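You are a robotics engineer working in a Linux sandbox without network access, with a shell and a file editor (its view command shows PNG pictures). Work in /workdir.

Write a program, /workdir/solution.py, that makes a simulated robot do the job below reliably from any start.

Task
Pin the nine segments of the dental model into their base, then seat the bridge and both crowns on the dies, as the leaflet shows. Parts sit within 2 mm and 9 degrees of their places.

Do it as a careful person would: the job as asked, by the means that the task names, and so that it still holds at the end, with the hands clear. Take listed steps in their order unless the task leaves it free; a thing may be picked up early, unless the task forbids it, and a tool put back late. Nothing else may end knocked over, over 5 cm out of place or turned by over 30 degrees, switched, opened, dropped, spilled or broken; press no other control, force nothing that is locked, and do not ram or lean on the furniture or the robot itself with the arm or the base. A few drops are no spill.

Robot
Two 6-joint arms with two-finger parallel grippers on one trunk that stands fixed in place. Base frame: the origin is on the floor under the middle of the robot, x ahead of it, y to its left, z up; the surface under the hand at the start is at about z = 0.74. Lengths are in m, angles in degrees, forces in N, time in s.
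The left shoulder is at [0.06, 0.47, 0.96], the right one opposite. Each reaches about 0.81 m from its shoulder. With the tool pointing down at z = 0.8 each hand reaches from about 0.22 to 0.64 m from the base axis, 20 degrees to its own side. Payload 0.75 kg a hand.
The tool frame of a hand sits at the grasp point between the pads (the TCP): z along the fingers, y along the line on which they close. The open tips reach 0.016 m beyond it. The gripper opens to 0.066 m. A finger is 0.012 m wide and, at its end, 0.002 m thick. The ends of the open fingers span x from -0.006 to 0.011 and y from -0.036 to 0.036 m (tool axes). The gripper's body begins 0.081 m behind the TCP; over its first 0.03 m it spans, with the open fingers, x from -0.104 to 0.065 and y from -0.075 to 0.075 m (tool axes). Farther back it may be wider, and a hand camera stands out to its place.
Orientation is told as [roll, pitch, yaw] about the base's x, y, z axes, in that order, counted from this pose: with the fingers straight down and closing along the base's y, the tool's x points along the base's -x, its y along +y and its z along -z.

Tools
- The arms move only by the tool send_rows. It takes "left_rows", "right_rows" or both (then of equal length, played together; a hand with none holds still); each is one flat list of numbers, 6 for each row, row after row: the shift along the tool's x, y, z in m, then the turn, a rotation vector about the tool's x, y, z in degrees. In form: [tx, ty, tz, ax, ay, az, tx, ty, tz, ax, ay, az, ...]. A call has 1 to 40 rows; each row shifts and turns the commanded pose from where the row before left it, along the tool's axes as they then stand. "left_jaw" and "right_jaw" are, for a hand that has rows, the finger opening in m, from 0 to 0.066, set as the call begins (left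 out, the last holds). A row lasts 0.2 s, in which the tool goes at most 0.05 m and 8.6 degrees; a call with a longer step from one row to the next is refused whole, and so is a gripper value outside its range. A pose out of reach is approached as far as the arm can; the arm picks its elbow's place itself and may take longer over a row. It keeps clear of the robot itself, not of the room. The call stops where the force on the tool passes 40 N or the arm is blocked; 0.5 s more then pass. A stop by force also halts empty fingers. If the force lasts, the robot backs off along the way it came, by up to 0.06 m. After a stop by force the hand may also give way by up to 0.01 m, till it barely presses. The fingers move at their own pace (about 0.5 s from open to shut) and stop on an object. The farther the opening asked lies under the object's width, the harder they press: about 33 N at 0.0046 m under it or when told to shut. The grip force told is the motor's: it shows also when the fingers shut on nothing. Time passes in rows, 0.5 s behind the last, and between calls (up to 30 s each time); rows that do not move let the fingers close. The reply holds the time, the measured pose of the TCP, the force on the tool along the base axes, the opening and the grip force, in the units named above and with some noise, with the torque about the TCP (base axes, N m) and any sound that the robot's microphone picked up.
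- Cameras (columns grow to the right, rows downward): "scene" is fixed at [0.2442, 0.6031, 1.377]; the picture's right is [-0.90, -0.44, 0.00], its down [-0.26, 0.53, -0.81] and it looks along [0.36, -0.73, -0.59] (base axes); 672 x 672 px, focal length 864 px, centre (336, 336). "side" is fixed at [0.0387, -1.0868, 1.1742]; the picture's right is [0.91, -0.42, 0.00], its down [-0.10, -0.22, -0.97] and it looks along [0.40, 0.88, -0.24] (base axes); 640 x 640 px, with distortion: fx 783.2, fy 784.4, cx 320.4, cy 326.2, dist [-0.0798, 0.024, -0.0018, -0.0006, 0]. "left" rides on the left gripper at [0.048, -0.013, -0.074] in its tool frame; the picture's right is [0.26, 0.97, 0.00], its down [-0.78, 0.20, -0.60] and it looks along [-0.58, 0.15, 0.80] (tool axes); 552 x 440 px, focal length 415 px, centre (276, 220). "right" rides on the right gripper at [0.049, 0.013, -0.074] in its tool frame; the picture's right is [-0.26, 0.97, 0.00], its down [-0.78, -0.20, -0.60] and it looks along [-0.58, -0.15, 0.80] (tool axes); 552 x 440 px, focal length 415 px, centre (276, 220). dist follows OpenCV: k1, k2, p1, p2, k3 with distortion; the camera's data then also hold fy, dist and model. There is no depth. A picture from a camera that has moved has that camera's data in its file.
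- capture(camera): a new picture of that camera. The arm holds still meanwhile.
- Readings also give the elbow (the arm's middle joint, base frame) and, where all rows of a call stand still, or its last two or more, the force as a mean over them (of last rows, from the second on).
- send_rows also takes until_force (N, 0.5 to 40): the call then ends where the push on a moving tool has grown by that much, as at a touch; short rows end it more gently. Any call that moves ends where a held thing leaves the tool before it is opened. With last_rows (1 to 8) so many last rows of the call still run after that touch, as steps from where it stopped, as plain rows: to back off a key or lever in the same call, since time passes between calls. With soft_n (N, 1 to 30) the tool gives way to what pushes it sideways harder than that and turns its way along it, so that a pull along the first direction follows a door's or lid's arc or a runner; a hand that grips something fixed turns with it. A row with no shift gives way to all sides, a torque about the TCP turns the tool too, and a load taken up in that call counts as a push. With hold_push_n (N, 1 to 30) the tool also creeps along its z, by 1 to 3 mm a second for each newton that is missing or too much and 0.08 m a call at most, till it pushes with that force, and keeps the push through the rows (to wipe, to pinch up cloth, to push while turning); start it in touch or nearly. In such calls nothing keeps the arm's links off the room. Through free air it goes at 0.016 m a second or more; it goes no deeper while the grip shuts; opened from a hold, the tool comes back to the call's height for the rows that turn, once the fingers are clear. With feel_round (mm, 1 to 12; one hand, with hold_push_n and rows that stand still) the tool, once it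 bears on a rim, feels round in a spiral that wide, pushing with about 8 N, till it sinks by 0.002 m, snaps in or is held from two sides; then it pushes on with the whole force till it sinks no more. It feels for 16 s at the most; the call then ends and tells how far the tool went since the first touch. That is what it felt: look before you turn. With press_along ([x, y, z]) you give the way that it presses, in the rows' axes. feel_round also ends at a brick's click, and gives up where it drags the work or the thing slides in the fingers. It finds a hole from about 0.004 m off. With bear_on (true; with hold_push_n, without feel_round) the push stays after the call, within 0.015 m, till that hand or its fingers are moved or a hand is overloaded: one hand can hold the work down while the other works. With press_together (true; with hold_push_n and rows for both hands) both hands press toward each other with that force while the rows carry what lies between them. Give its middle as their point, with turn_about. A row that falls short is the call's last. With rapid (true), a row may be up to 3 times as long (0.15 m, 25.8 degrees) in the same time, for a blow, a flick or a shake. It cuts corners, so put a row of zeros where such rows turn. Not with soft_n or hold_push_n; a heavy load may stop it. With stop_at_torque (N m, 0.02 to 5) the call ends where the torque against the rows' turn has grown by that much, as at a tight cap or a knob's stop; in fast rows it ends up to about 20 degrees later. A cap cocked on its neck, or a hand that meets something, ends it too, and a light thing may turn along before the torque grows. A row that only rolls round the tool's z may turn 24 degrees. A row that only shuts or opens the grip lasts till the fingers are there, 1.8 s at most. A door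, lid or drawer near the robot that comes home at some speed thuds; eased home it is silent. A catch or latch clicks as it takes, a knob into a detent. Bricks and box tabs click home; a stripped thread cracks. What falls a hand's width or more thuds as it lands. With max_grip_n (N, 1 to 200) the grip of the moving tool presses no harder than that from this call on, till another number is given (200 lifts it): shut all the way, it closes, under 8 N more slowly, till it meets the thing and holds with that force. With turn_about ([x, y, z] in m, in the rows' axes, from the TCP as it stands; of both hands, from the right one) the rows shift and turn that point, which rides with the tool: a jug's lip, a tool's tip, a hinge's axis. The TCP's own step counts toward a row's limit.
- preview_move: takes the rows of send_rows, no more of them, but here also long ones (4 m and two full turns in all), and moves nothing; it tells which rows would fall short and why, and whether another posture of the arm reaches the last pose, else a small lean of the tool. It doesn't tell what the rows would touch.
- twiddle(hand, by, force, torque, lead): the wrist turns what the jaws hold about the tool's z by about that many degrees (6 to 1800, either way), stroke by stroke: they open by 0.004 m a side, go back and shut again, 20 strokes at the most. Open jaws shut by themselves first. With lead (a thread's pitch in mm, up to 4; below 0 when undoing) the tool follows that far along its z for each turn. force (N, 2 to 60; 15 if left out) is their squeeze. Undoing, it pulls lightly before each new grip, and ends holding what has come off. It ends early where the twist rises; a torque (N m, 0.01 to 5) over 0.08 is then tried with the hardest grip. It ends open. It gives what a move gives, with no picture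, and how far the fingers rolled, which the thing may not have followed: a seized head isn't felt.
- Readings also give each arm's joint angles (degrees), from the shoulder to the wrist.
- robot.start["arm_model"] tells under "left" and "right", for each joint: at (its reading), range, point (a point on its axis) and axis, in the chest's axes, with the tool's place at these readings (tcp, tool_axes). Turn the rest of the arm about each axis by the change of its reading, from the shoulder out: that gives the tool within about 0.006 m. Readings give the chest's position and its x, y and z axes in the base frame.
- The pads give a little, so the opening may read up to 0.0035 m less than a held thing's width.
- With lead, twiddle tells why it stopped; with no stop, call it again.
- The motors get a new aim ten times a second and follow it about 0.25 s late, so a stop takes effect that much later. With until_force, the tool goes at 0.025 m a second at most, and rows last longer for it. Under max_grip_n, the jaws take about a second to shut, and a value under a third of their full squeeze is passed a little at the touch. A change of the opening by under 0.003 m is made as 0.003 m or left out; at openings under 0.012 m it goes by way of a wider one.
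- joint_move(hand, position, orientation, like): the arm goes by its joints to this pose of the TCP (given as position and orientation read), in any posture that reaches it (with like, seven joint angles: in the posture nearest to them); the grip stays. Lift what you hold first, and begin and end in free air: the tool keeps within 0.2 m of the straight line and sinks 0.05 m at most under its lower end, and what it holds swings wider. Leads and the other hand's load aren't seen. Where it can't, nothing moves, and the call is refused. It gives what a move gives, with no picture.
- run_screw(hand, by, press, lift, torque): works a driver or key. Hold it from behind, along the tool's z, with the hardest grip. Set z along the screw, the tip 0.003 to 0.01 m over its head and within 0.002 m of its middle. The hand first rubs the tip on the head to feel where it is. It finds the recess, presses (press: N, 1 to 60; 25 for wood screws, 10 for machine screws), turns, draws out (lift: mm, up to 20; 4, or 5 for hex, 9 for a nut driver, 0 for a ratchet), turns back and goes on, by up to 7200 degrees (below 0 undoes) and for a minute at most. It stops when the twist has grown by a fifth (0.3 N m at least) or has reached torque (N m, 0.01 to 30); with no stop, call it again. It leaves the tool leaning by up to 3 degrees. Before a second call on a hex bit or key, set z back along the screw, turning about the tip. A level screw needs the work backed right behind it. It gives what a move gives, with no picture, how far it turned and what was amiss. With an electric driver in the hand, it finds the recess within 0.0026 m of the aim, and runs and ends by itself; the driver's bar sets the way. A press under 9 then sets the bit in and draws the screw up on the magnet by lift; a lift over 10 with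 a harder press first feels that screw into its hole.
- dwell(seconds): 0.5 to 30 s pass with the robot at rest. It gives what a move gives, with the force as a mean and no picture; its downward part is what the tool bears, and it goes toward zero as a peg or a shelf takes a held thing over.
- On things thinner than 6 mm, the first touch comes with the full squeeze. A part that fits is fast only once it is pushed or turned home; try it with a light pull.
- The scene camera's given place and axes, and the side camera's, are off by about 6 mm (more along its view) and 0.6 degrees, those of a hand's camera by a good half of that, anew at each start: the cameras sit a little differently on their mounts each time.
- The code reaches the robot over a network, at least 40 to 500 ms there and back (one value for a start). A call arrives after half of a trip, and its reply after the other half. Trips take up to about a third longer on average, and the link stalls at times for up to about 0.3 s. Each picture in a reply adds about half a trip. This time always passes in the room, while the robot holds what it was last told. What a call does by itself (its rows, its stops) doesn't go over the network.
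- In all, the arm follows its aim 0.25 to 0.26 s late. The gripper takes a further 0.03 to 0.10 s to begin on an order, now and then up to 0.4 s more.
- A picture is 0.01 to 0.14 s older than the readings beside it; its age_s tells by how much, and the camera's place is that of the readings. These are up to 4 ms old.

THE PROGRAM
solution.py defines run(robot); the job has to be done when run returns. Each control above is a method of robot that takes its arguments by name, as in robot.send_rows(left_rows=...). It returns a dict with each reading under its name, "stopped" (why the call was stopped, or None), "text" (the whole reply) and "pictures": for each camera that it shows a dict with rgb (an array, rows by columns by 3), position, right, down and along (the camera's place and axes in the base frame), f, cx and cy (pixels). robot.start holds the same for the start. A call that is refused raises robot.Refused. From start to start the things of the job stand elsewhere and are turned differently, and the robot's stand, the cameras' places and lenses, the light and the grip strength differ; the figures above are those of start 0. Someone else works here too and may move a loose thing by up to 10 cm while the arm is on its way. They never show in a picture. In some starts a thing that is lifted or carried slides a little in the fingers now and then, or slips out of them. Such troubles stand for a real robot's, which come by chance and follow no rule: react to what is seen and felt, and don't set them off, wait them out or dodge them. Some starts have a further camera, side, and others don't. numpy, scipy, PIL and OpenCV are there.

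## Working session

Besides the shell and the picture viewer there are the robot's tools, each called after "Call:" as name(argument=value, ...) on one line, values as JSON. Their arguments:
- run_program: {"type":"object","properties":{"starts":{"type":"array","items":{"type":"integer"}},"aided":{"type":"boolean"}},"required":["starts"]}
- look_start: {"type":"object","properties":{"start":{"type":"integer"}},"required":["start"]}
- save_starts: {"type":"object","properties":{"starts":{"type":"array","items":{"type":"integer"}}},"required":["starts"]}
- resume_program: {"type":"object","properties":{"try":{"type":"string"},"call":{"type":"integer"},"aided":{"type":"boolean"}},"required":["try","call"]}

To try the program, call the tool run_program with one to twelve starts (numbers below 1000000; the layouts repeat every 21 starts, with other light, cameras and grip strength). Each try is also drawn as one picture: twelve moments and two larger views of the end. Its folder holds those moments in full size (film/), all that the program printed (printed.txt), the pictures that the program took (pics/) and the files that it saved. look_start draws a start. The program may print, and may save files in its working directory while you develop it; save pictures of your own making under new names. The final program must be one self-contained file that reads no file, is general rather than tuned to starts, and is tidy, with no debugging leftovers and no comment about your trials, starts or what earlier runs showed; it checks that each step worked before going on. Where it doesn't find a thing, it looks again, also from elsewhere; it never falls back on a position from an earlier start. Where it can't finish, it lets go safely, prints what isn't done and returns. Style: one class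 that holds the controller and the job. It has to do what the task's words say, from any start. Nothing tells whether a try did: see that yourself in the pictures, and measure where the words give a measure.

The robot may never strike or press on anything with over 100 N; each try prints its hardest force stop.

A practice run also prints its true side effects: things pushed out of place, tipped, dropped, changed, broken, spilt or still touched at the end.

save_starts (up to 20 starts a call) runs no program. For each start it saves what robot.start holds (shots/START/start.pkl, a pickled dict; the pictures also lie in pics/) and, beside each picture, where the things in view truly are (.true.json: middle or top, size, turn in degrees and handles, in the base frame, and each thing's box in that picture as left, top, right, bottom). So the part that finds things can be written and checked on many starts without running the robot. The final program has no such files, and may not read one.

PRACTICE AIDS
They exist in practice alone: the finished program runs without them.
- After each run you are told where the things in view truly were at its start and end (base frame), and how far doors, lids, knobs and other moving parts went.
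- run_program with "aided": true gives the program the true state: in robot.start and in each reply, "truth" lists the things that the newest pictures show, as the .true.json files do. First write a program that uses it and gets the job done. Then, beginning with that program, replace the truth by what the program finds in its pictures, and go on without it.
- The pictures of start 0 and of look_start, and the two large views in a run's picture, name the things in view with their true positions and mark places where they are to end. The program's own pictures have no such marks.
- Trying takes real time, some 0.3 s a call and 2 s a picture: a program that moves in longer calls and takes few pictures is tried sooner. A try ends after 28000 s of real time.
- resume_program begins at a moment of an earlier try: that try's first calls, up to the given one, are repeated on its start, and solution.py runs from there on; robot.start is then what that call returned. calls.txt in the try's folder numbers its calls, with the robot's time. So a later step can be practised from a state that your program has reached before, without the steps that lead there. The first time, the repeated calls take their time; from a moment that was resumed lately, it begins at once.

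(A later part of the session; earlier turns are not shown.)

```bash
cd /workdir && wc -l job.py && ls
```

```text
1831 job.py
__pycache__
an1.py
an10.py
an11.py
an12.py
an13.py
an14.py
an15.py
an16.py
an17.py
an18.py
an19.py
an2.py
an3.py
an4.py
an5.py
an6.py
an7.py
an8.py
an9.py
core.py
cr.py
cr2.py
crop.py
d1.py
dev.py
dv.py
ed.py
edge.py
f.sh
fitb.py
fitbase.py
fitbase2.py
fitc.py
fiterr.py
fitfinger.py
fitp.py
fitparts.py
fitring.py
fitt.py
job.py
kin.py
lg.sh
lib.py
model0.py
pics
plot.py
reach.py
reach2.py
rect.py
refit.py
rp.py
runs
seats.py
sheet.py
shots
sm.py
solution.py
sr.py
start0
t.py
t1.py
t10.py
t11.py
t12.py
t13.py
t14.py
t15.py
t2.py
t3.py
t4.py
t5.py
t6.py
t7.py
t8.py
t9.py
tfind.py
tfing.py
tmp
top.py
tplan.py
v.py
v2.py
vis0.py
wrap.py
```

```bash
cd /workdir && sed -n 1,480p job.py
```

```text
"""Pins the nine segments of a dental model into their base, then seats the bridge and the crowns.

Lengths are in mm and poses are 4 x 4 matrices. One Kalman filter holds the poses of all things together with
the errors of the arms; it is fed by fitting the outlines of solid models to the hand cameras' pictures. While
one hand sets a part, the other watches it from the side.
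"""
from functools import lru_cache
from itertools import product
from types import SimpleNamespace

import cv2
import numpy as np
from scipy.spatial import ConvexHull
from scipy.spatial.transform import Rotation

# ---------------------------------------------------------------------------------------------------- geometry

UP = np.array([0., 0., 1.])
DOWN = np.diag([-1., 1., -1.])


def pose(rotation=np.eye(3), place=(0, 0, 0)):
    matrix = np.eye(4)
    matrix[:3, :3], matrix[:3, 3] = rotation, place
    return matrix


def rotation_of(vector):
    return cv2.Rodrigues(np.asarray(vector, float))[0]


def vector_of(rotation):
    return Rotation.from_matrix(rotation).as_rotvec()


def at(x, y, z, yaw=0.):
    """An upright pose, turned by yaw degrees."""
    return pose(rotation_of(UP * np.radians(yaw)), (x, y, z))


def raised(matrix, height):
    return at(0, 0, height) @ matrix


def inverse(matrix):
    return pose(matrix[:3, :3].T, -matrix[:3, :3].T @ matrix[:3, 3])


def put(matrix, points):
    return np.asarray(points) @ matrix[:3, :3].T + matrix[:3, 3]


def step(twist):
    """The pose that a shift and a rotation vector lead to."""
    return pose(rotation_of(twist[3:]), twist[:3])


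def gap(start, end):
    """The shift and rotation vector from one pose to another, in the axes of the first."""
    between = inverse(start) @ end
    return np.r_[between[:3, 3], vector_of(between[:3, :3])]


def adjoint(matrix):
    """Carries small twists out of a frame into its parent."""
    rotation = matrix[:3, :3]
    return np.block([[rotation, np.cross(matrix[:3, 3], rotation.T).T], [np.zeros((3, 3)), rotation]])


def aimed(azimuth, tilt):
    """Tool axes with the fingers leaning from straight down toward the azimuth."""
    return rotation_of([0, 0, np.radians(azimuth)]) @ rotation_of([0, -np.radians(tilt), 0]) @ DOWN


def unit(vectors):
    return vectors / (np.linalg.norm(vectors, axis=-1, keepdims=True) + 1e-12)


def spread(shift, turn):
    """A pose's covariance from its deviations in mm and degrees."""
    return np.diag(np.r_[np.broadcast_to(shift, 3), np.radians(np.broadcast_to(turn, 3))] ** 2)


# -------------------------------------------------------------------------------------------------------- arms

SIDE = {'left': 1, 'right': -1}
OTHER = {'left': 'right', 'right': 'left'}
UPPER_ARM, FOREARM, WRIST = np.hypot(60, 300), 300., 199.7
SAG, FRICTION = np.radians([[0, -1.35, -.4, 0, -.2, 0], [.25, .85, .35, .18, .2, .26]])
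DECISIVE = np.radians([.35, .5, .6, .7, .7, .7])
JOINT_RANGE = np.radians([[-170, 170], [-100, 69.5], [4, 175], [-170, 170], [3, 124], [-170, 170]])


def shoulder(hand):
    return np.array([60., 470. * SIDE[hand], 960.])


def bearing(hand, point):
    """The azimuth of a point, seen from a hand's shoulder."""
    return np.degrees(np.arctan2(*(point - shoulder(hand))[1::-1]))


def forward(hand, joints):
    """The tool's pose, the joints' twists and the elbow's place."""
    turning, bending = UP * -SIDE[hand], np.array([0., 1., 0.])
    links = ((0, 0, 0), (0, 0, 0), (60, 0, 300), (0, 0, 0), (0, 0, FOREARM), (0, 0, 0))
    rotation, place, axes, places = np.eye(3), shoulder(hand), [], []
    for link, axis, angle in zip(links, (turning, bending, bending, turning, bending, turning), joints):
        place = place + rotation @ link
        axes.append(rotation @ axis)
        places.append(place)
        rotation = rotation @ rotation_of(axis * angle)
    return pose(rotation, place + WRIST * rotation[:, 2]), np.c_[np.cross(places, axes), axes].T, places[2]


def reach_left(hand, tool):
    """How much farther the arm could stretch."""
    return UPPER_ARM + FOREARM - np.linalg.norm(put(tool, -WRIST * UP) - shoulder(hand))


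def within_reach(hand, tool, spare):
    """The pose, drawn toward the shoulder till the arm has so much reach to spare."""
    inward = unit((shoulder(hand) - put(tool, -WRIST * UP)) * [1, 1, 0])
    return at(*inward * max(0., spare - reach_left(hand, tool))) @ tool


def solve_arm(hand, tool):
    """The joint angles for a tool pose, elbow up; None out of reach."""
    wrist = put(tool, -WRIST * UP) - shoulder(hand)
    cosine = (wrist @ wrist - UPPER_ARM ** 2 - FOREARM ** 2) / (2 * UPPER_ARM * FOREARM)
    if abs(cosine) > 0.9995:
        return None
    bend, lean, waist = np.arccos(cosine), np.arctan2(60, 300), np.arctan2(wrist[1], wrist[0])
    upper = (np.arctan2(np.hypot(*wrist[:2]), wrist[2]) - lean
             - np.arctan2(FOREARM * np.sin(bend), UPPER_ARM + FOREARM * cosine))
    rest = (rotation_of(UP * waist) @ rotation_of([0, upper + bend + lean, 0])).T @ tool[:3, :3]
    sign = -SIDE[hand]
    joints = np.array([sign * waist, upper, bend + lean, sign * np.arctan2(rest[1, 2], rest[0, 2]),
                       np.arccos(np.clip(rest[2, 2], -1, 1)), sign * np.arctan2(rest[2, 1], -rest[2, 0])])
    return joints if np.all((joints > JOINT_RANGE[:, 0]) & (joints < JOINT_RANGE[:, 1])) else None


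def trail_terms(hand, joints, ways):
    """How the joints' sags and frictions add up to their lag behind the command when they slide these ways."""
    loads = np.ones(6)
    loads[1] = np.linalg.norm((put(forward(hand, joints)[0], -100 * UP) - shoulder(hand))[:2]) / 550
    return loads[:, None] * np.c_[np.eye(6), np.diag(ways)]


def tool_from(position, orientation):
    return pose(Rotation.from_euler('xyz', orientation, degrees=True).as_matrix() @ DOWN, np.array(position) * 1e3)


def read_joints(reply, hand):
    """The joint angles that agree best with all readings of an arm."""
    joints = np.radians(np.delete(reply[hand + '_joint angles'], 2))
    read = tool_from(reply[hand + '_position'], reply[hand + '_orientation'])
    tool, twists, elbow = forward(hand, joints)
    weights = np.r_[1, 1, 1, np.full(3, np.degrees(1))]
    rows = np.vstack([weights[:, None] * adjoint(inverse(tool)) @ twists, np.degrees(np.eye(6)),
                      (adjoint(at(*-elbow)) @ twists)[:3] * [1, 1, 0, 0, 0, 0]])
    misses = np.r_[weights * gap(tool, read), np.zeros(6), np.array(reply[hand + '_elbow']) * 1e3 - elbow]
    return joints + np.linalg.lstsq(rows, misses, rcond=None)[0]


# ------------------------------------------------------------------------------------------------ solid models

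# What sets a colour off from the pale bench, as weights of red, green and blue and of a change either way (gloss).
TINT = {'pale': (0, 0, 0, 0), 'dark': (-1 / 3, -1 / 3, -1 / 3, 0), 'tan': (.5, .5, -1, 0), 'red': (1, -.7, -.3, 0),
        'green': (-.7, .8, -.4, 0), 'blue': (-.6, -.5, .8, 0), 'purple': (.3, -1, .5, 0),
        'gold': (.4, .3, -1, .3), 'silver': (-.08, -.08, -.08, .6), 'white': (0, 0, 0, .35),
        'glazed': (-.12, -.12, -.12, .7)}


def box(xs, ys, zs):
    return np.array(list(product(xs, ys, zs)), float)


def rings(x, y, levels, oval=1., turn=0., corners=10):
    """Corners of a round body with the given (height, radius) levels."""
    angles = (np.arange(corners) + .5) * 2 * np.pi / corners
    points = [(r * np.cos(a), r * oval * np.sin(a), z) for z, r in levels for a in angles]
    return put(at(x, y, 0, -np.degrees(turn)), points)


def slab(half_outline, levels):
    """Corners of a plate that is symmetric about its x axis, with the given (height, inset) levels."""
    outline = np.vstack([half_outline, np.array(half_outline)[::-1] * [1, -1]])
    normals = unit(np.roll(outline, -1, 0) - outline)[:, ::-1] * [1, -1]
    before = np.roll(normals, 1, 0)
    outward = (normals + before) / (1 + (normals * before).sum(1))[:, None]
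    return np.vstack([np.c_[outline - inset * outward, np.full(len(outline), z)] for z, inset in levels])


def model(pieces, spacing=.6):
    """A body made of convex (corners, colour) pieces, with points along all their edges."""
    solids, samples, cones = [], [], []
    for index, (corners, colour) in enumerate(pieces):
        hull = ConvexHull(corners)
        centre = corners.mean(0)
        radius = np.linalg.norm(corners - centre, axis=1).max()
        solids.append(SimpleNamespace(planes=np.unique(hull.equations.round(5), axis=0), corners=corners,
                                      centre=centre, radius=radius, tint=TINT[colour]))
        cones += [np.r_[(face.sum(0) + centre) / 4, abs(np.linalg.det(face - centre))] for face in corners[hull.simplices]]
        for face, side in product(range(len(hull.simplices)), range(3)):
            normal, next_normal = hull.equations[[face, hull.neighbors[face, side]], :3]
            if face < hull.neighbors[face, side] and normal @ next_normal < .9999:
                start, end = corners[np.delete(hull.simplices[face], side)]
                count = int(np.linalg.norm(end - start) / (spacing * max(1., radius / 25))) + 1
                samples += [np.r_[start + (end - start) * (i + .5) / count, (end - start) / count,
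                                  normal, next_normal, index] for i in range(count)]
    points, runs, normals, next_normals, owners = np.split(np.array(samples), [3, 6, 9, 12], axis=1)
    middle = np.average(np.array(cones)[:, :3], 0, np.array(cones)[:, 3])
    return SimpleNamespace(solids=solids, points=points, runs=runs, normals=normals, next_normals=next_normals,
                           owners=owners[:, 0].astype(int), middle=middle)


def entry(planes, origins, rays):
    """How far along each ray a convex solid begins; infinite where the ray's line misses it."""
    rates = rays @ planes[:, :3].T + 1e-9
    crossings = -(origins @ planes[:, :3].T + planes[:, 3]) / rates
    near = np.where(rates < 0, crossings, -np.inf).max(-1)
    return np.where(near < np.where(rates > 0, crossings, np.inf).min(-1), near, np.inf)


def covers(shape, points):
    """Which points, in the model's axes, lie over or under its first piece."""
    return np.isfinite(entry(shape.solids[0].planes, points, UP))


def clearance(bodies, points):
    """The least distance (or a little less) from the points to the (pose, model) bodies."""
    return min((put(inverse(place), points) @ solid.planes[:, :3].T + solid.planes[:, 3]).max(1).min()
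               for place, shape in bodies for solid in shape.solids)


# A segment's x runs along the arch, its y toward the tongue, and z = 0 is its sole. Its gum is a profile swept
# through (x, y, turn) stations; teeth are (x, y, half length, half width, height, turn); a die has
# (x, y, stump radius, collar radius); the first pin is the thick one.
TOOTH = ((0, .88), (.32, 1.01), (.62, 1.), (.96, .74), (1., .58))
SHOULDER, STUMP_TOP = 15., 20.
CROSS_PINS = ((0, -3.56), (0, 3.56))
SEGMENTS = {
    'front teeth segment': dict(
        seat=(-23.14, -2.76, -75.61), stand='left stand', slot=(-16.27, 2.81), pins=((-12.28, 3.62), (13.25, 2.42)),
        stations=((-14.9, 6.7, 1.04), (-10.67, 1.08, .68), (-5.56, -2.04, .34), (0, -3.05, 0), (5.44, -2.12, -.3),
                  (10.88, .38, -.62), (16.4, 4.78, -.75)),
        teeth=((-13.15, 4.42, 3.25, 2.63, 7.7, .95), (-7.73, -.61, 4.25, 2.73, 8.4, .55),
               (.35, -2.68, 4.38, 2.7, 8.4, -.03), (7.57, -.97, 3.31, 2.63, 7.7, -.41),
               (13.59, 2.68, 3.88, 3.47, 8.35, -.67))),
    'canine segment': dict(
        seat=(-17.12, 15.62, -142.87), stand='left stand', slot=(30.16, 0), pins=CROSS_PINS,
        stations=((-3.5, 0, .09), (3.5, 0, -.11)), teeth=((0, 0, 3.9, 3.73, 8.4, 0),)),
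    'purple die': dict(
        seat=(-10.8, -19.38, -27.36), stand='right stand', slot=(-35.9, 0), pins=CROSS_PINS,
        stations=((-3.63, 0, .08), (3.63, 0, -.07)), die=(0, .14, 1.97, 3.53)),
    'premolar segment': dict(
        seat=(-7.09, 20.92, -156.76), stand='right stand', slot=(-71.38, 0), pins=((-3.51, -.1), (3.45, -.13)),
        stations=((-7.4, 0, .11), (0, -.45, 0), (7.4, 0, -.13)),
        teeth=((-3.95, -.05, 3.88, 4.62, 7.5, .03), (3.75, -.05, 3.92, 4.62, 7.6, -.05))),
    'bare ridge segment': dict(
        seat=(-3.8, -22.41, -19.94), stand='right stand', slot=(71.19, 0), pins=CROSS_PINS,
        stations=((-3.47, 0, .04), (3.47, 0, -.05))),
    'blue die': dict(
        seat=(5.49, 25.11, -168.21), stand='right stand', slot=(37.76, 0), pins=CROSS_PINS,
        stations=((-5.42, 0, .06), (5.42, 0, -.07)), die=(-.05, .14, 3.42, 5.1)),
    'red die': dict(
        seat=(5.21, -25.02, -12.48), stand='left stand', slot=(-64.4, 0), pins=CROSS_PINS,
        stations=((-5.41, 0, .06), (5.41, 0, -.06)), die=(-.05, .12, 3.42, 5.1)),
    'green die': dict(
        seat=(17.55, 26.8, -175.86), stand='left stand', slot=(64.41, 0), pins=CROSS_PINS,
        stations=((-6.28, 0, .06), (6.28, 0, -.06)), die=(.92, .08, 3.42, 5.1)),
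    'back molar segment': dict(
        seat=(18.69, -26.8, -3.93), stand='right stand', slot=(0, 0), pins=((-3.81, .03), (3.96, .03)),
        stations=((-7.8, 0, .08), (0, -.3, 0), (7.9, 0, -.08)), teeth=((-2.35, 0, 5.5, 5.45, 7.15, 0),)),
}
CROWN = ((0, 4.7), (2.8, 5.12), (5.3, 5.05), (7.4, 4.5), (8.15, 3.25))
BRIDGE = ((-8.5, 0, ((0, 3.35), (2.8, 3.62), (5.3, 3.6), (7.4, 3.1), (7.95, 2.1))),
          (-1., -.3, ((.3, 1.4), (2.2, 2.8), (4.6, 3.55), (6.8, 3.45), (7.5, 2.9))), (8.5, 0, CROWN))


def segment(name, seat, stand, slot, pins, stations, teeth=(), die=None):
    top = 14.9 if teeth else 12.55 if die else 14.
    across, heights = np.array([(-6.77, 0), (6.77, 0), (-6.77, 10.1), (6.77, 10.1), (-4.55, top), (4.55, top)]).T
    sections = [np.c_[x + across * np.sin(a), y + across * np.cos(a), heights] for x, y, a in stations]
    pieces = [(np.vstack(pair), 'tan') for pair in zip(sections, sections[1:])]
    pieces += [(rings(*pins[0], ((0, 1.22), (-7.4, 1.22), (-11, .35))), 'tan'),
               (rings(*pins[1], ((0, .82), (-5.3, .82), (-8.7, .3))), 'tan')]
    for x, y, length, width, height, turn in teeth:
        pieces.append((rings(x, y, [(top + z * height, r * length) for z, r in TOOTH], width / length, turn), 'tan'))
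    holds = [(x, y, top + .5) for x, y, *_ in teeth] or [(0, 0, 7.2)]
    if len(teeth) > 2:
        holds.append(np.mean([holds[0], holds[-1]], 0))
    if die:
        x, y, stump, collar = die
        pieces += [(rings(x, y, ((top, .9 * collar), (SHOULDER, collar)), corners=12), 'tan'),
                   (rings(x, y, ((SHOULDER, stump), (STUMP_TOP, .87 * stump)), corners=16), name.split()[0])]
        holds = [(x, y, SHOULDER + 1.4)]
    return SimpleNamespace(shape=model(pieces), support=stand, slot=at(*slot, 0), seat=at(*seat[:2], 0, seat[2]),
                           hand=stand.split()[0], holds=holds, depth=11., pins=pins, dies=(), give=np.ones(3),
                           feet=np.c_[pins, (-11, -8.7)], least_share=.5, free_side=-np.sign(seat[1]) * (len(teeth) < 3))


def stump(die):
    return np.array([*SEGMENTS[die]['die'][:2], SHOULDER])


def stump_place(die):
    return put(at(*SEGMENTS[die]['seat'][:2], 0, SEGMENTS[die]['seat'][2]), stump(die))


def mouth(x, y, radius):
    return rings(x, y, ((-.03, radius), (.2, radius)), corners=12), 'dark'


def crown(die, colour, slot):
    shape = model([(rings(0, 0, CROWN, corners=16), colour), mouth(0, 0, 3.7)])
    return SimpleNamespace(shape=shape, support='tile', hand='right',
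                           slot=at(slot, 0, 0), seat=at(*stump_place(die), SEGMENTS[die]['seat'][2]), dies=(die,),
                           holds=[(0, 0, 2.2)], depth=STUMP_TOP - SHOULDER, pins=(), feet=np.zeros((1, 3)),
                           free_side=-1, give=np.array([.08, .25, .08]), least_share=.35)


def bridge():
    dies = ('purple die', 'red die')
    small, big = map(stump_place, dies)
    yaw = np.degrees(np.arctan2(*(big - small)[1::-1]))
    shape = model([(rings(*piece, corners=16), 'silver') for piece in BRIDGE] + [mouth(-8.5, 0, 2.3), mouth(8.5, 0, 3.7)])
    return SimpleNamespace(shape=shape, support='tile',
                           hand='right', slot=at(0, 0, 0, 90), seat=at(*(small + big) / 2, yaw), dies=dies,
                           holds=[(x, 0, 2.2) for x in (-6, 8.5)], depth=STUMP_TOP - SHOULDER, pins=(),
                           feet=np.array([(x, y, 0) for x, y, _ in BRIDGE[::-2]]), free_side=0,
                           give=np.array([.2, .6, .8]), least_share=.35)


# The parts in the leaflet's order.
PARTS = {name: segment(name, **sizes) for name, sizes in SEGMENTS.items()}
PARTS.update({'silver bridge': bridge(), 'gold crown': crown('blue die', 'gold', -45),
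              'white crown': crown('green die', 'white', 45)})

BENCH = 740.
BLOCK = ((37.6, 32), (28.3, 40.5), (12.6, 40.3), (-24.4, 29.4), (-39.1, 13.8))
RIM = ((41.5, 34.3), (29.9, 44.5), (12.2, 44.3), (-26.7, 33.1), (-43.1, 15.5))
HOLES = [(rings(*put(part.seat, (*pin, 0))[:2], ((-.2, radius), (.03, radius)), corners=12), 'dark')
         for part in PARTS.values() for pin, radius in zip(part.pins, (1.42, 1.02))]
STAND = model([(slab(((90, 22.5), (88.5, 24), (-88.5, 24), (-90, 22.5)), ((0, .5), (-.8, 0), (-22, 0))), 'dark')])
TILE = model([(slab(((64.9, 23.2), (64.2, 23.9), (-64.2, 23.9), (-64.9, 23.2)),
                    ((0, 1.1), (-1, 0), (-4.7, 0), (-6, .6))), 'glazed')])
BASE = model([(slab(RIM, ((-13.7, 1.15), (-15, 0), (-19.7, .5))), 'blue'),
              (slab(BLOCK, ((0, 0), (-13.7, -.25))), 'pale')] + HOLES)
FOOT = model([(box((-47, 47), (-47, 47), (-43.7, -38)), 'dark'), (rings(0, 0, ((-38, 28), (-20, 28))), 'dark')])

# What carries the parts: its model, the height of its top, the hand that looks for it, how it may be turned, and
# the weights of red, green and blue by which it stands out.
BLUISH, DARK, ACROSS = (-.5, -.4, .9), TINT['dark'][:3], range(-150, -29, 6)
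SUPPORTS = {
    'base': SimpleNamespace(shape=BASE, top=BENCH + 43.7, hand='right', yaws=range(-12, 13, 6), hue=BLUISH),
    'left stand': SimpleNamespace(shape=STAND, top=BENCH + 22, hand='left', yaws=ACROSS, hue=BLUISH),
    'right stand': SimpleNamespace(shape=STAND, top=BENCH + 22, hand='right', yaws=ACROSS, hue=BLUISH),
    'tile': SimpleNamespace(shape=TILE, top=BENCH + 6, hand='right', yaws=ACROSS, hue=DARK),
}
SHAPES = {name: thing.shape for name, thing in {**SUPPORTS, **PARTS}.items()}

# The hand in tool axes; a finger's y counts from its pad. With the tool leaning, NIB is the fingers' lowest spot.
FINGER_ROOT = box((-15.2, 16.25), (3.85, 19.05), (-22,))
FINGERTIP = np.vstack([box((-1.25, 8.7), (0, 1.6), (16.55,)), FINGER_ROOT])
FINGER_BACK = np.vstack([FINGER_ROOT, box((-32, 32), (2, 42), (-81,))])
FINGERS = {sign: model([(piece * [1, sign, 1], 'dark') for piece in (FINGERTIP, FINGER_BACK)]) for sign in (1, -1)}
PALM = model([(piece, 'dark') for piece in (
    box((-107, -20), (-24, 24), (-135, -81)), box((-32, 32), (-75, 75), (-118, -81)),
    box((-35, 35), (-35, 35), (-240, -118)), box((30, 68), (-32, 32), (-100, -65)))], spacing=4)
NIB = np.array([8.7, 0., 16.55])
PAD_GIVE = 1.6
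# Plans are weighed by costs: one that is awkward, one that is hopeless, and that of passing a part from hand to hand.
AWKWARD, HOPELESS, PASSING = 6., 18., 2.


def fingers(tool, opening):
    return [(tool @ at(0, sign * opening / 2, 0), shape) for sign, shape in FINGERS.items()]


def whole_hand(tool, opening):
    return fingers(tool, opening) + [(tool, PALM)]


def cloud(bodies, every=1):
    return np.vstack([put(place, shape.points[::every]) for place, shape in bodies])


def overlap(bodies, points, margin):
    """How far the (pose, model) bodies must rise to be clear of the points and of the bench."""
    rise = -np.inf
    for place, shape in bodies:
        local = put(inverse(place), points)
        for solid in shape.solids:
            rise = max(rise, BENCH + margin - put(place, solid.corners)[:, 2].min(),
                       -entry(solid.planes - [0, 0, 0, margin], local, place[2, :3]).min(initial=np.inf))
    return rise


def loosened(width):
    """The least opening that lets go of a width; the jaws reach narrower ones only by way of a wider one."""
    return max(width + 4, 12)


def release_height(tool, width, points):
    """How far over this pose the fingers can let go without touching the points."""
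    near = points[np.linalg.norm(points - tool[:3, 3], axis=1) < 60]
    return max(0., *(overlap(fingers(tool, opening), near, .4) for opening in np.linspace(width, loosened(width), 3)))


def pinch(points, tool):
    """Where the pads would meet a part: (middle along y, width, skew of the line between the two in degrees)."""
    x, y, z = put(inverse(tool), points).T
    back = 16.55 - z
    between = (back > 0) & (x > -1.25 - .362 * back) & (x < 8.7 + .196 * back)
    if between.sum() < 6:
        return 0., 0., 90.
    sides = []
    for sign in (1, -1):
        out = (sign * y - .1 * back)[between]
        weights = np.exp((out - out.max()) / .2)
        sides.append(np.r_[weights @ np.c_[x, z][between] / weights.sum(), sign * out.max()])
    width = sides[0][2] - sides[1][2]
    return (sides[0][2] + sides[1][2]) / 2, width, np.degrees(np.arctan2(np.hypot(*(sides[0] - sides[1])[:2]), width))


@lru_cache(maxsize=None)
def rests(name):
    """The poses in which a part can lie on a level surface, with its middle over the origin."""
    shape, found = SHAPES[name], []
    corners = np.vstack([solid.corners for solid in shape.solids]) - shape.middle
    for *normal, offset in sorted(ConvexHull(corners).equations, key=lambda face: -face[3]):
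        up = -np.array(normal)
        rocked = unit(up + .09 * box(*[(-1, 0, 1)] * 3))
        if (corners @ rocked.T).min(0).max() < offset + 1e-6 and all(rest[2, :3] @ up < .955 for rest in found):
            ahead = np.eye(3)[2 * int(abs(up[2]) < .9)]
            ahead = unit(ahead - (ahead @ up) * up)
            found.append(pose([ahead, np.cross(up, ahead), up], -offset * UP) @ at(*-shape.middle))
    return [rest for rest in found if put(rest, shape.middle)[2] < put(found[0], shape.middle)[2] + 6]


def settle(name, place):
    """How a part that is let go in a pose will lie: the number of its rest, its pose, and how sure that is."""
    middle = SHAPES[name].middle
    efforts = np.array([(np.arccos(np.clip(rest[2, :3] @ place[2, :3], -1, 1)) + .01) * put(rest, middle)[2]
                        for rest in rests(name)])
    number = efforts.argmin()
    turn = place[:3, :3] @ rests(name)[number][:3, :3].T
    yaw = np.degrees(np.arctan2(turn[1, 0] - turn[0, 1], turn[0, 0] + turn[1, 1]))
    return number, at(*put(place, middle)[:2], BENCH, yaw) @ rests(name)[number], 1 - efforts[number] / np.sort(efforts)[1]


def rest_of(name, place):
    """The number of the rest that a part is in; None for one that stands upright."""
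    return None if place[2, 2] > .9 else settle(name, place)[0]


def holding_poses(name, rest):
    """Tool poses at a standing part's holds, or with the fingertips just over the surface that it lies on."""
    part = PARTS[name]
    if rest is None:
        return [pose(aimed(azimuth, tilt), hold) @ at(*-NIB)
                for azimuth, tilt, hold in product(range(0, 360, 5), range(25, 61, 5), part.holds)]
    along = [(x, y, z) for x, y, _ in part.holds[-2:] for z in np.arange(3, part.shape.points[:, 2].max() + 1, 2.5)]
    spots = np.unique(put(rests(name)[rest], along)[:, :2].round(), axis=0)
    return [pose(aimed(azimuth, tilt), (*spot, 1.5 + 5 * abs(np.sin(np.radians(tilt))))) @ at(5, 0, 0) @ at(*-NIB)
            for azimuth, tilt, spot in product(range(0, 360, 15), (-39, -35, -20, 0, 20, 35, 42, 48), spots)]


def unsteadiness(points, tool, width, lying):
    """A part that gets narrower by turning or sliding in the fingers will do so."""
    nib = put(tool, NIB)
    turns = [at(*nib, turn) @ at(*-nib) @ tool for turn in ((-12, 0, 12) if lying else (-24, 24))]
    slides = ((-2, -2.5), (2, -2.5), (0, 1)) if lying else ((0, 0),)
    widths = [pinch(points, turned @ at(x, 0, z))[1] for turned, (x, z) in product(turns, slides)]
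    narrowing = max(width - min(widths) - .35, 0)
    return 8 * narrowing + 3 * np.ptp(widths[3:6]) if lying else 4 * narrowing + np.hypot(*nib[:2]) / 10
```

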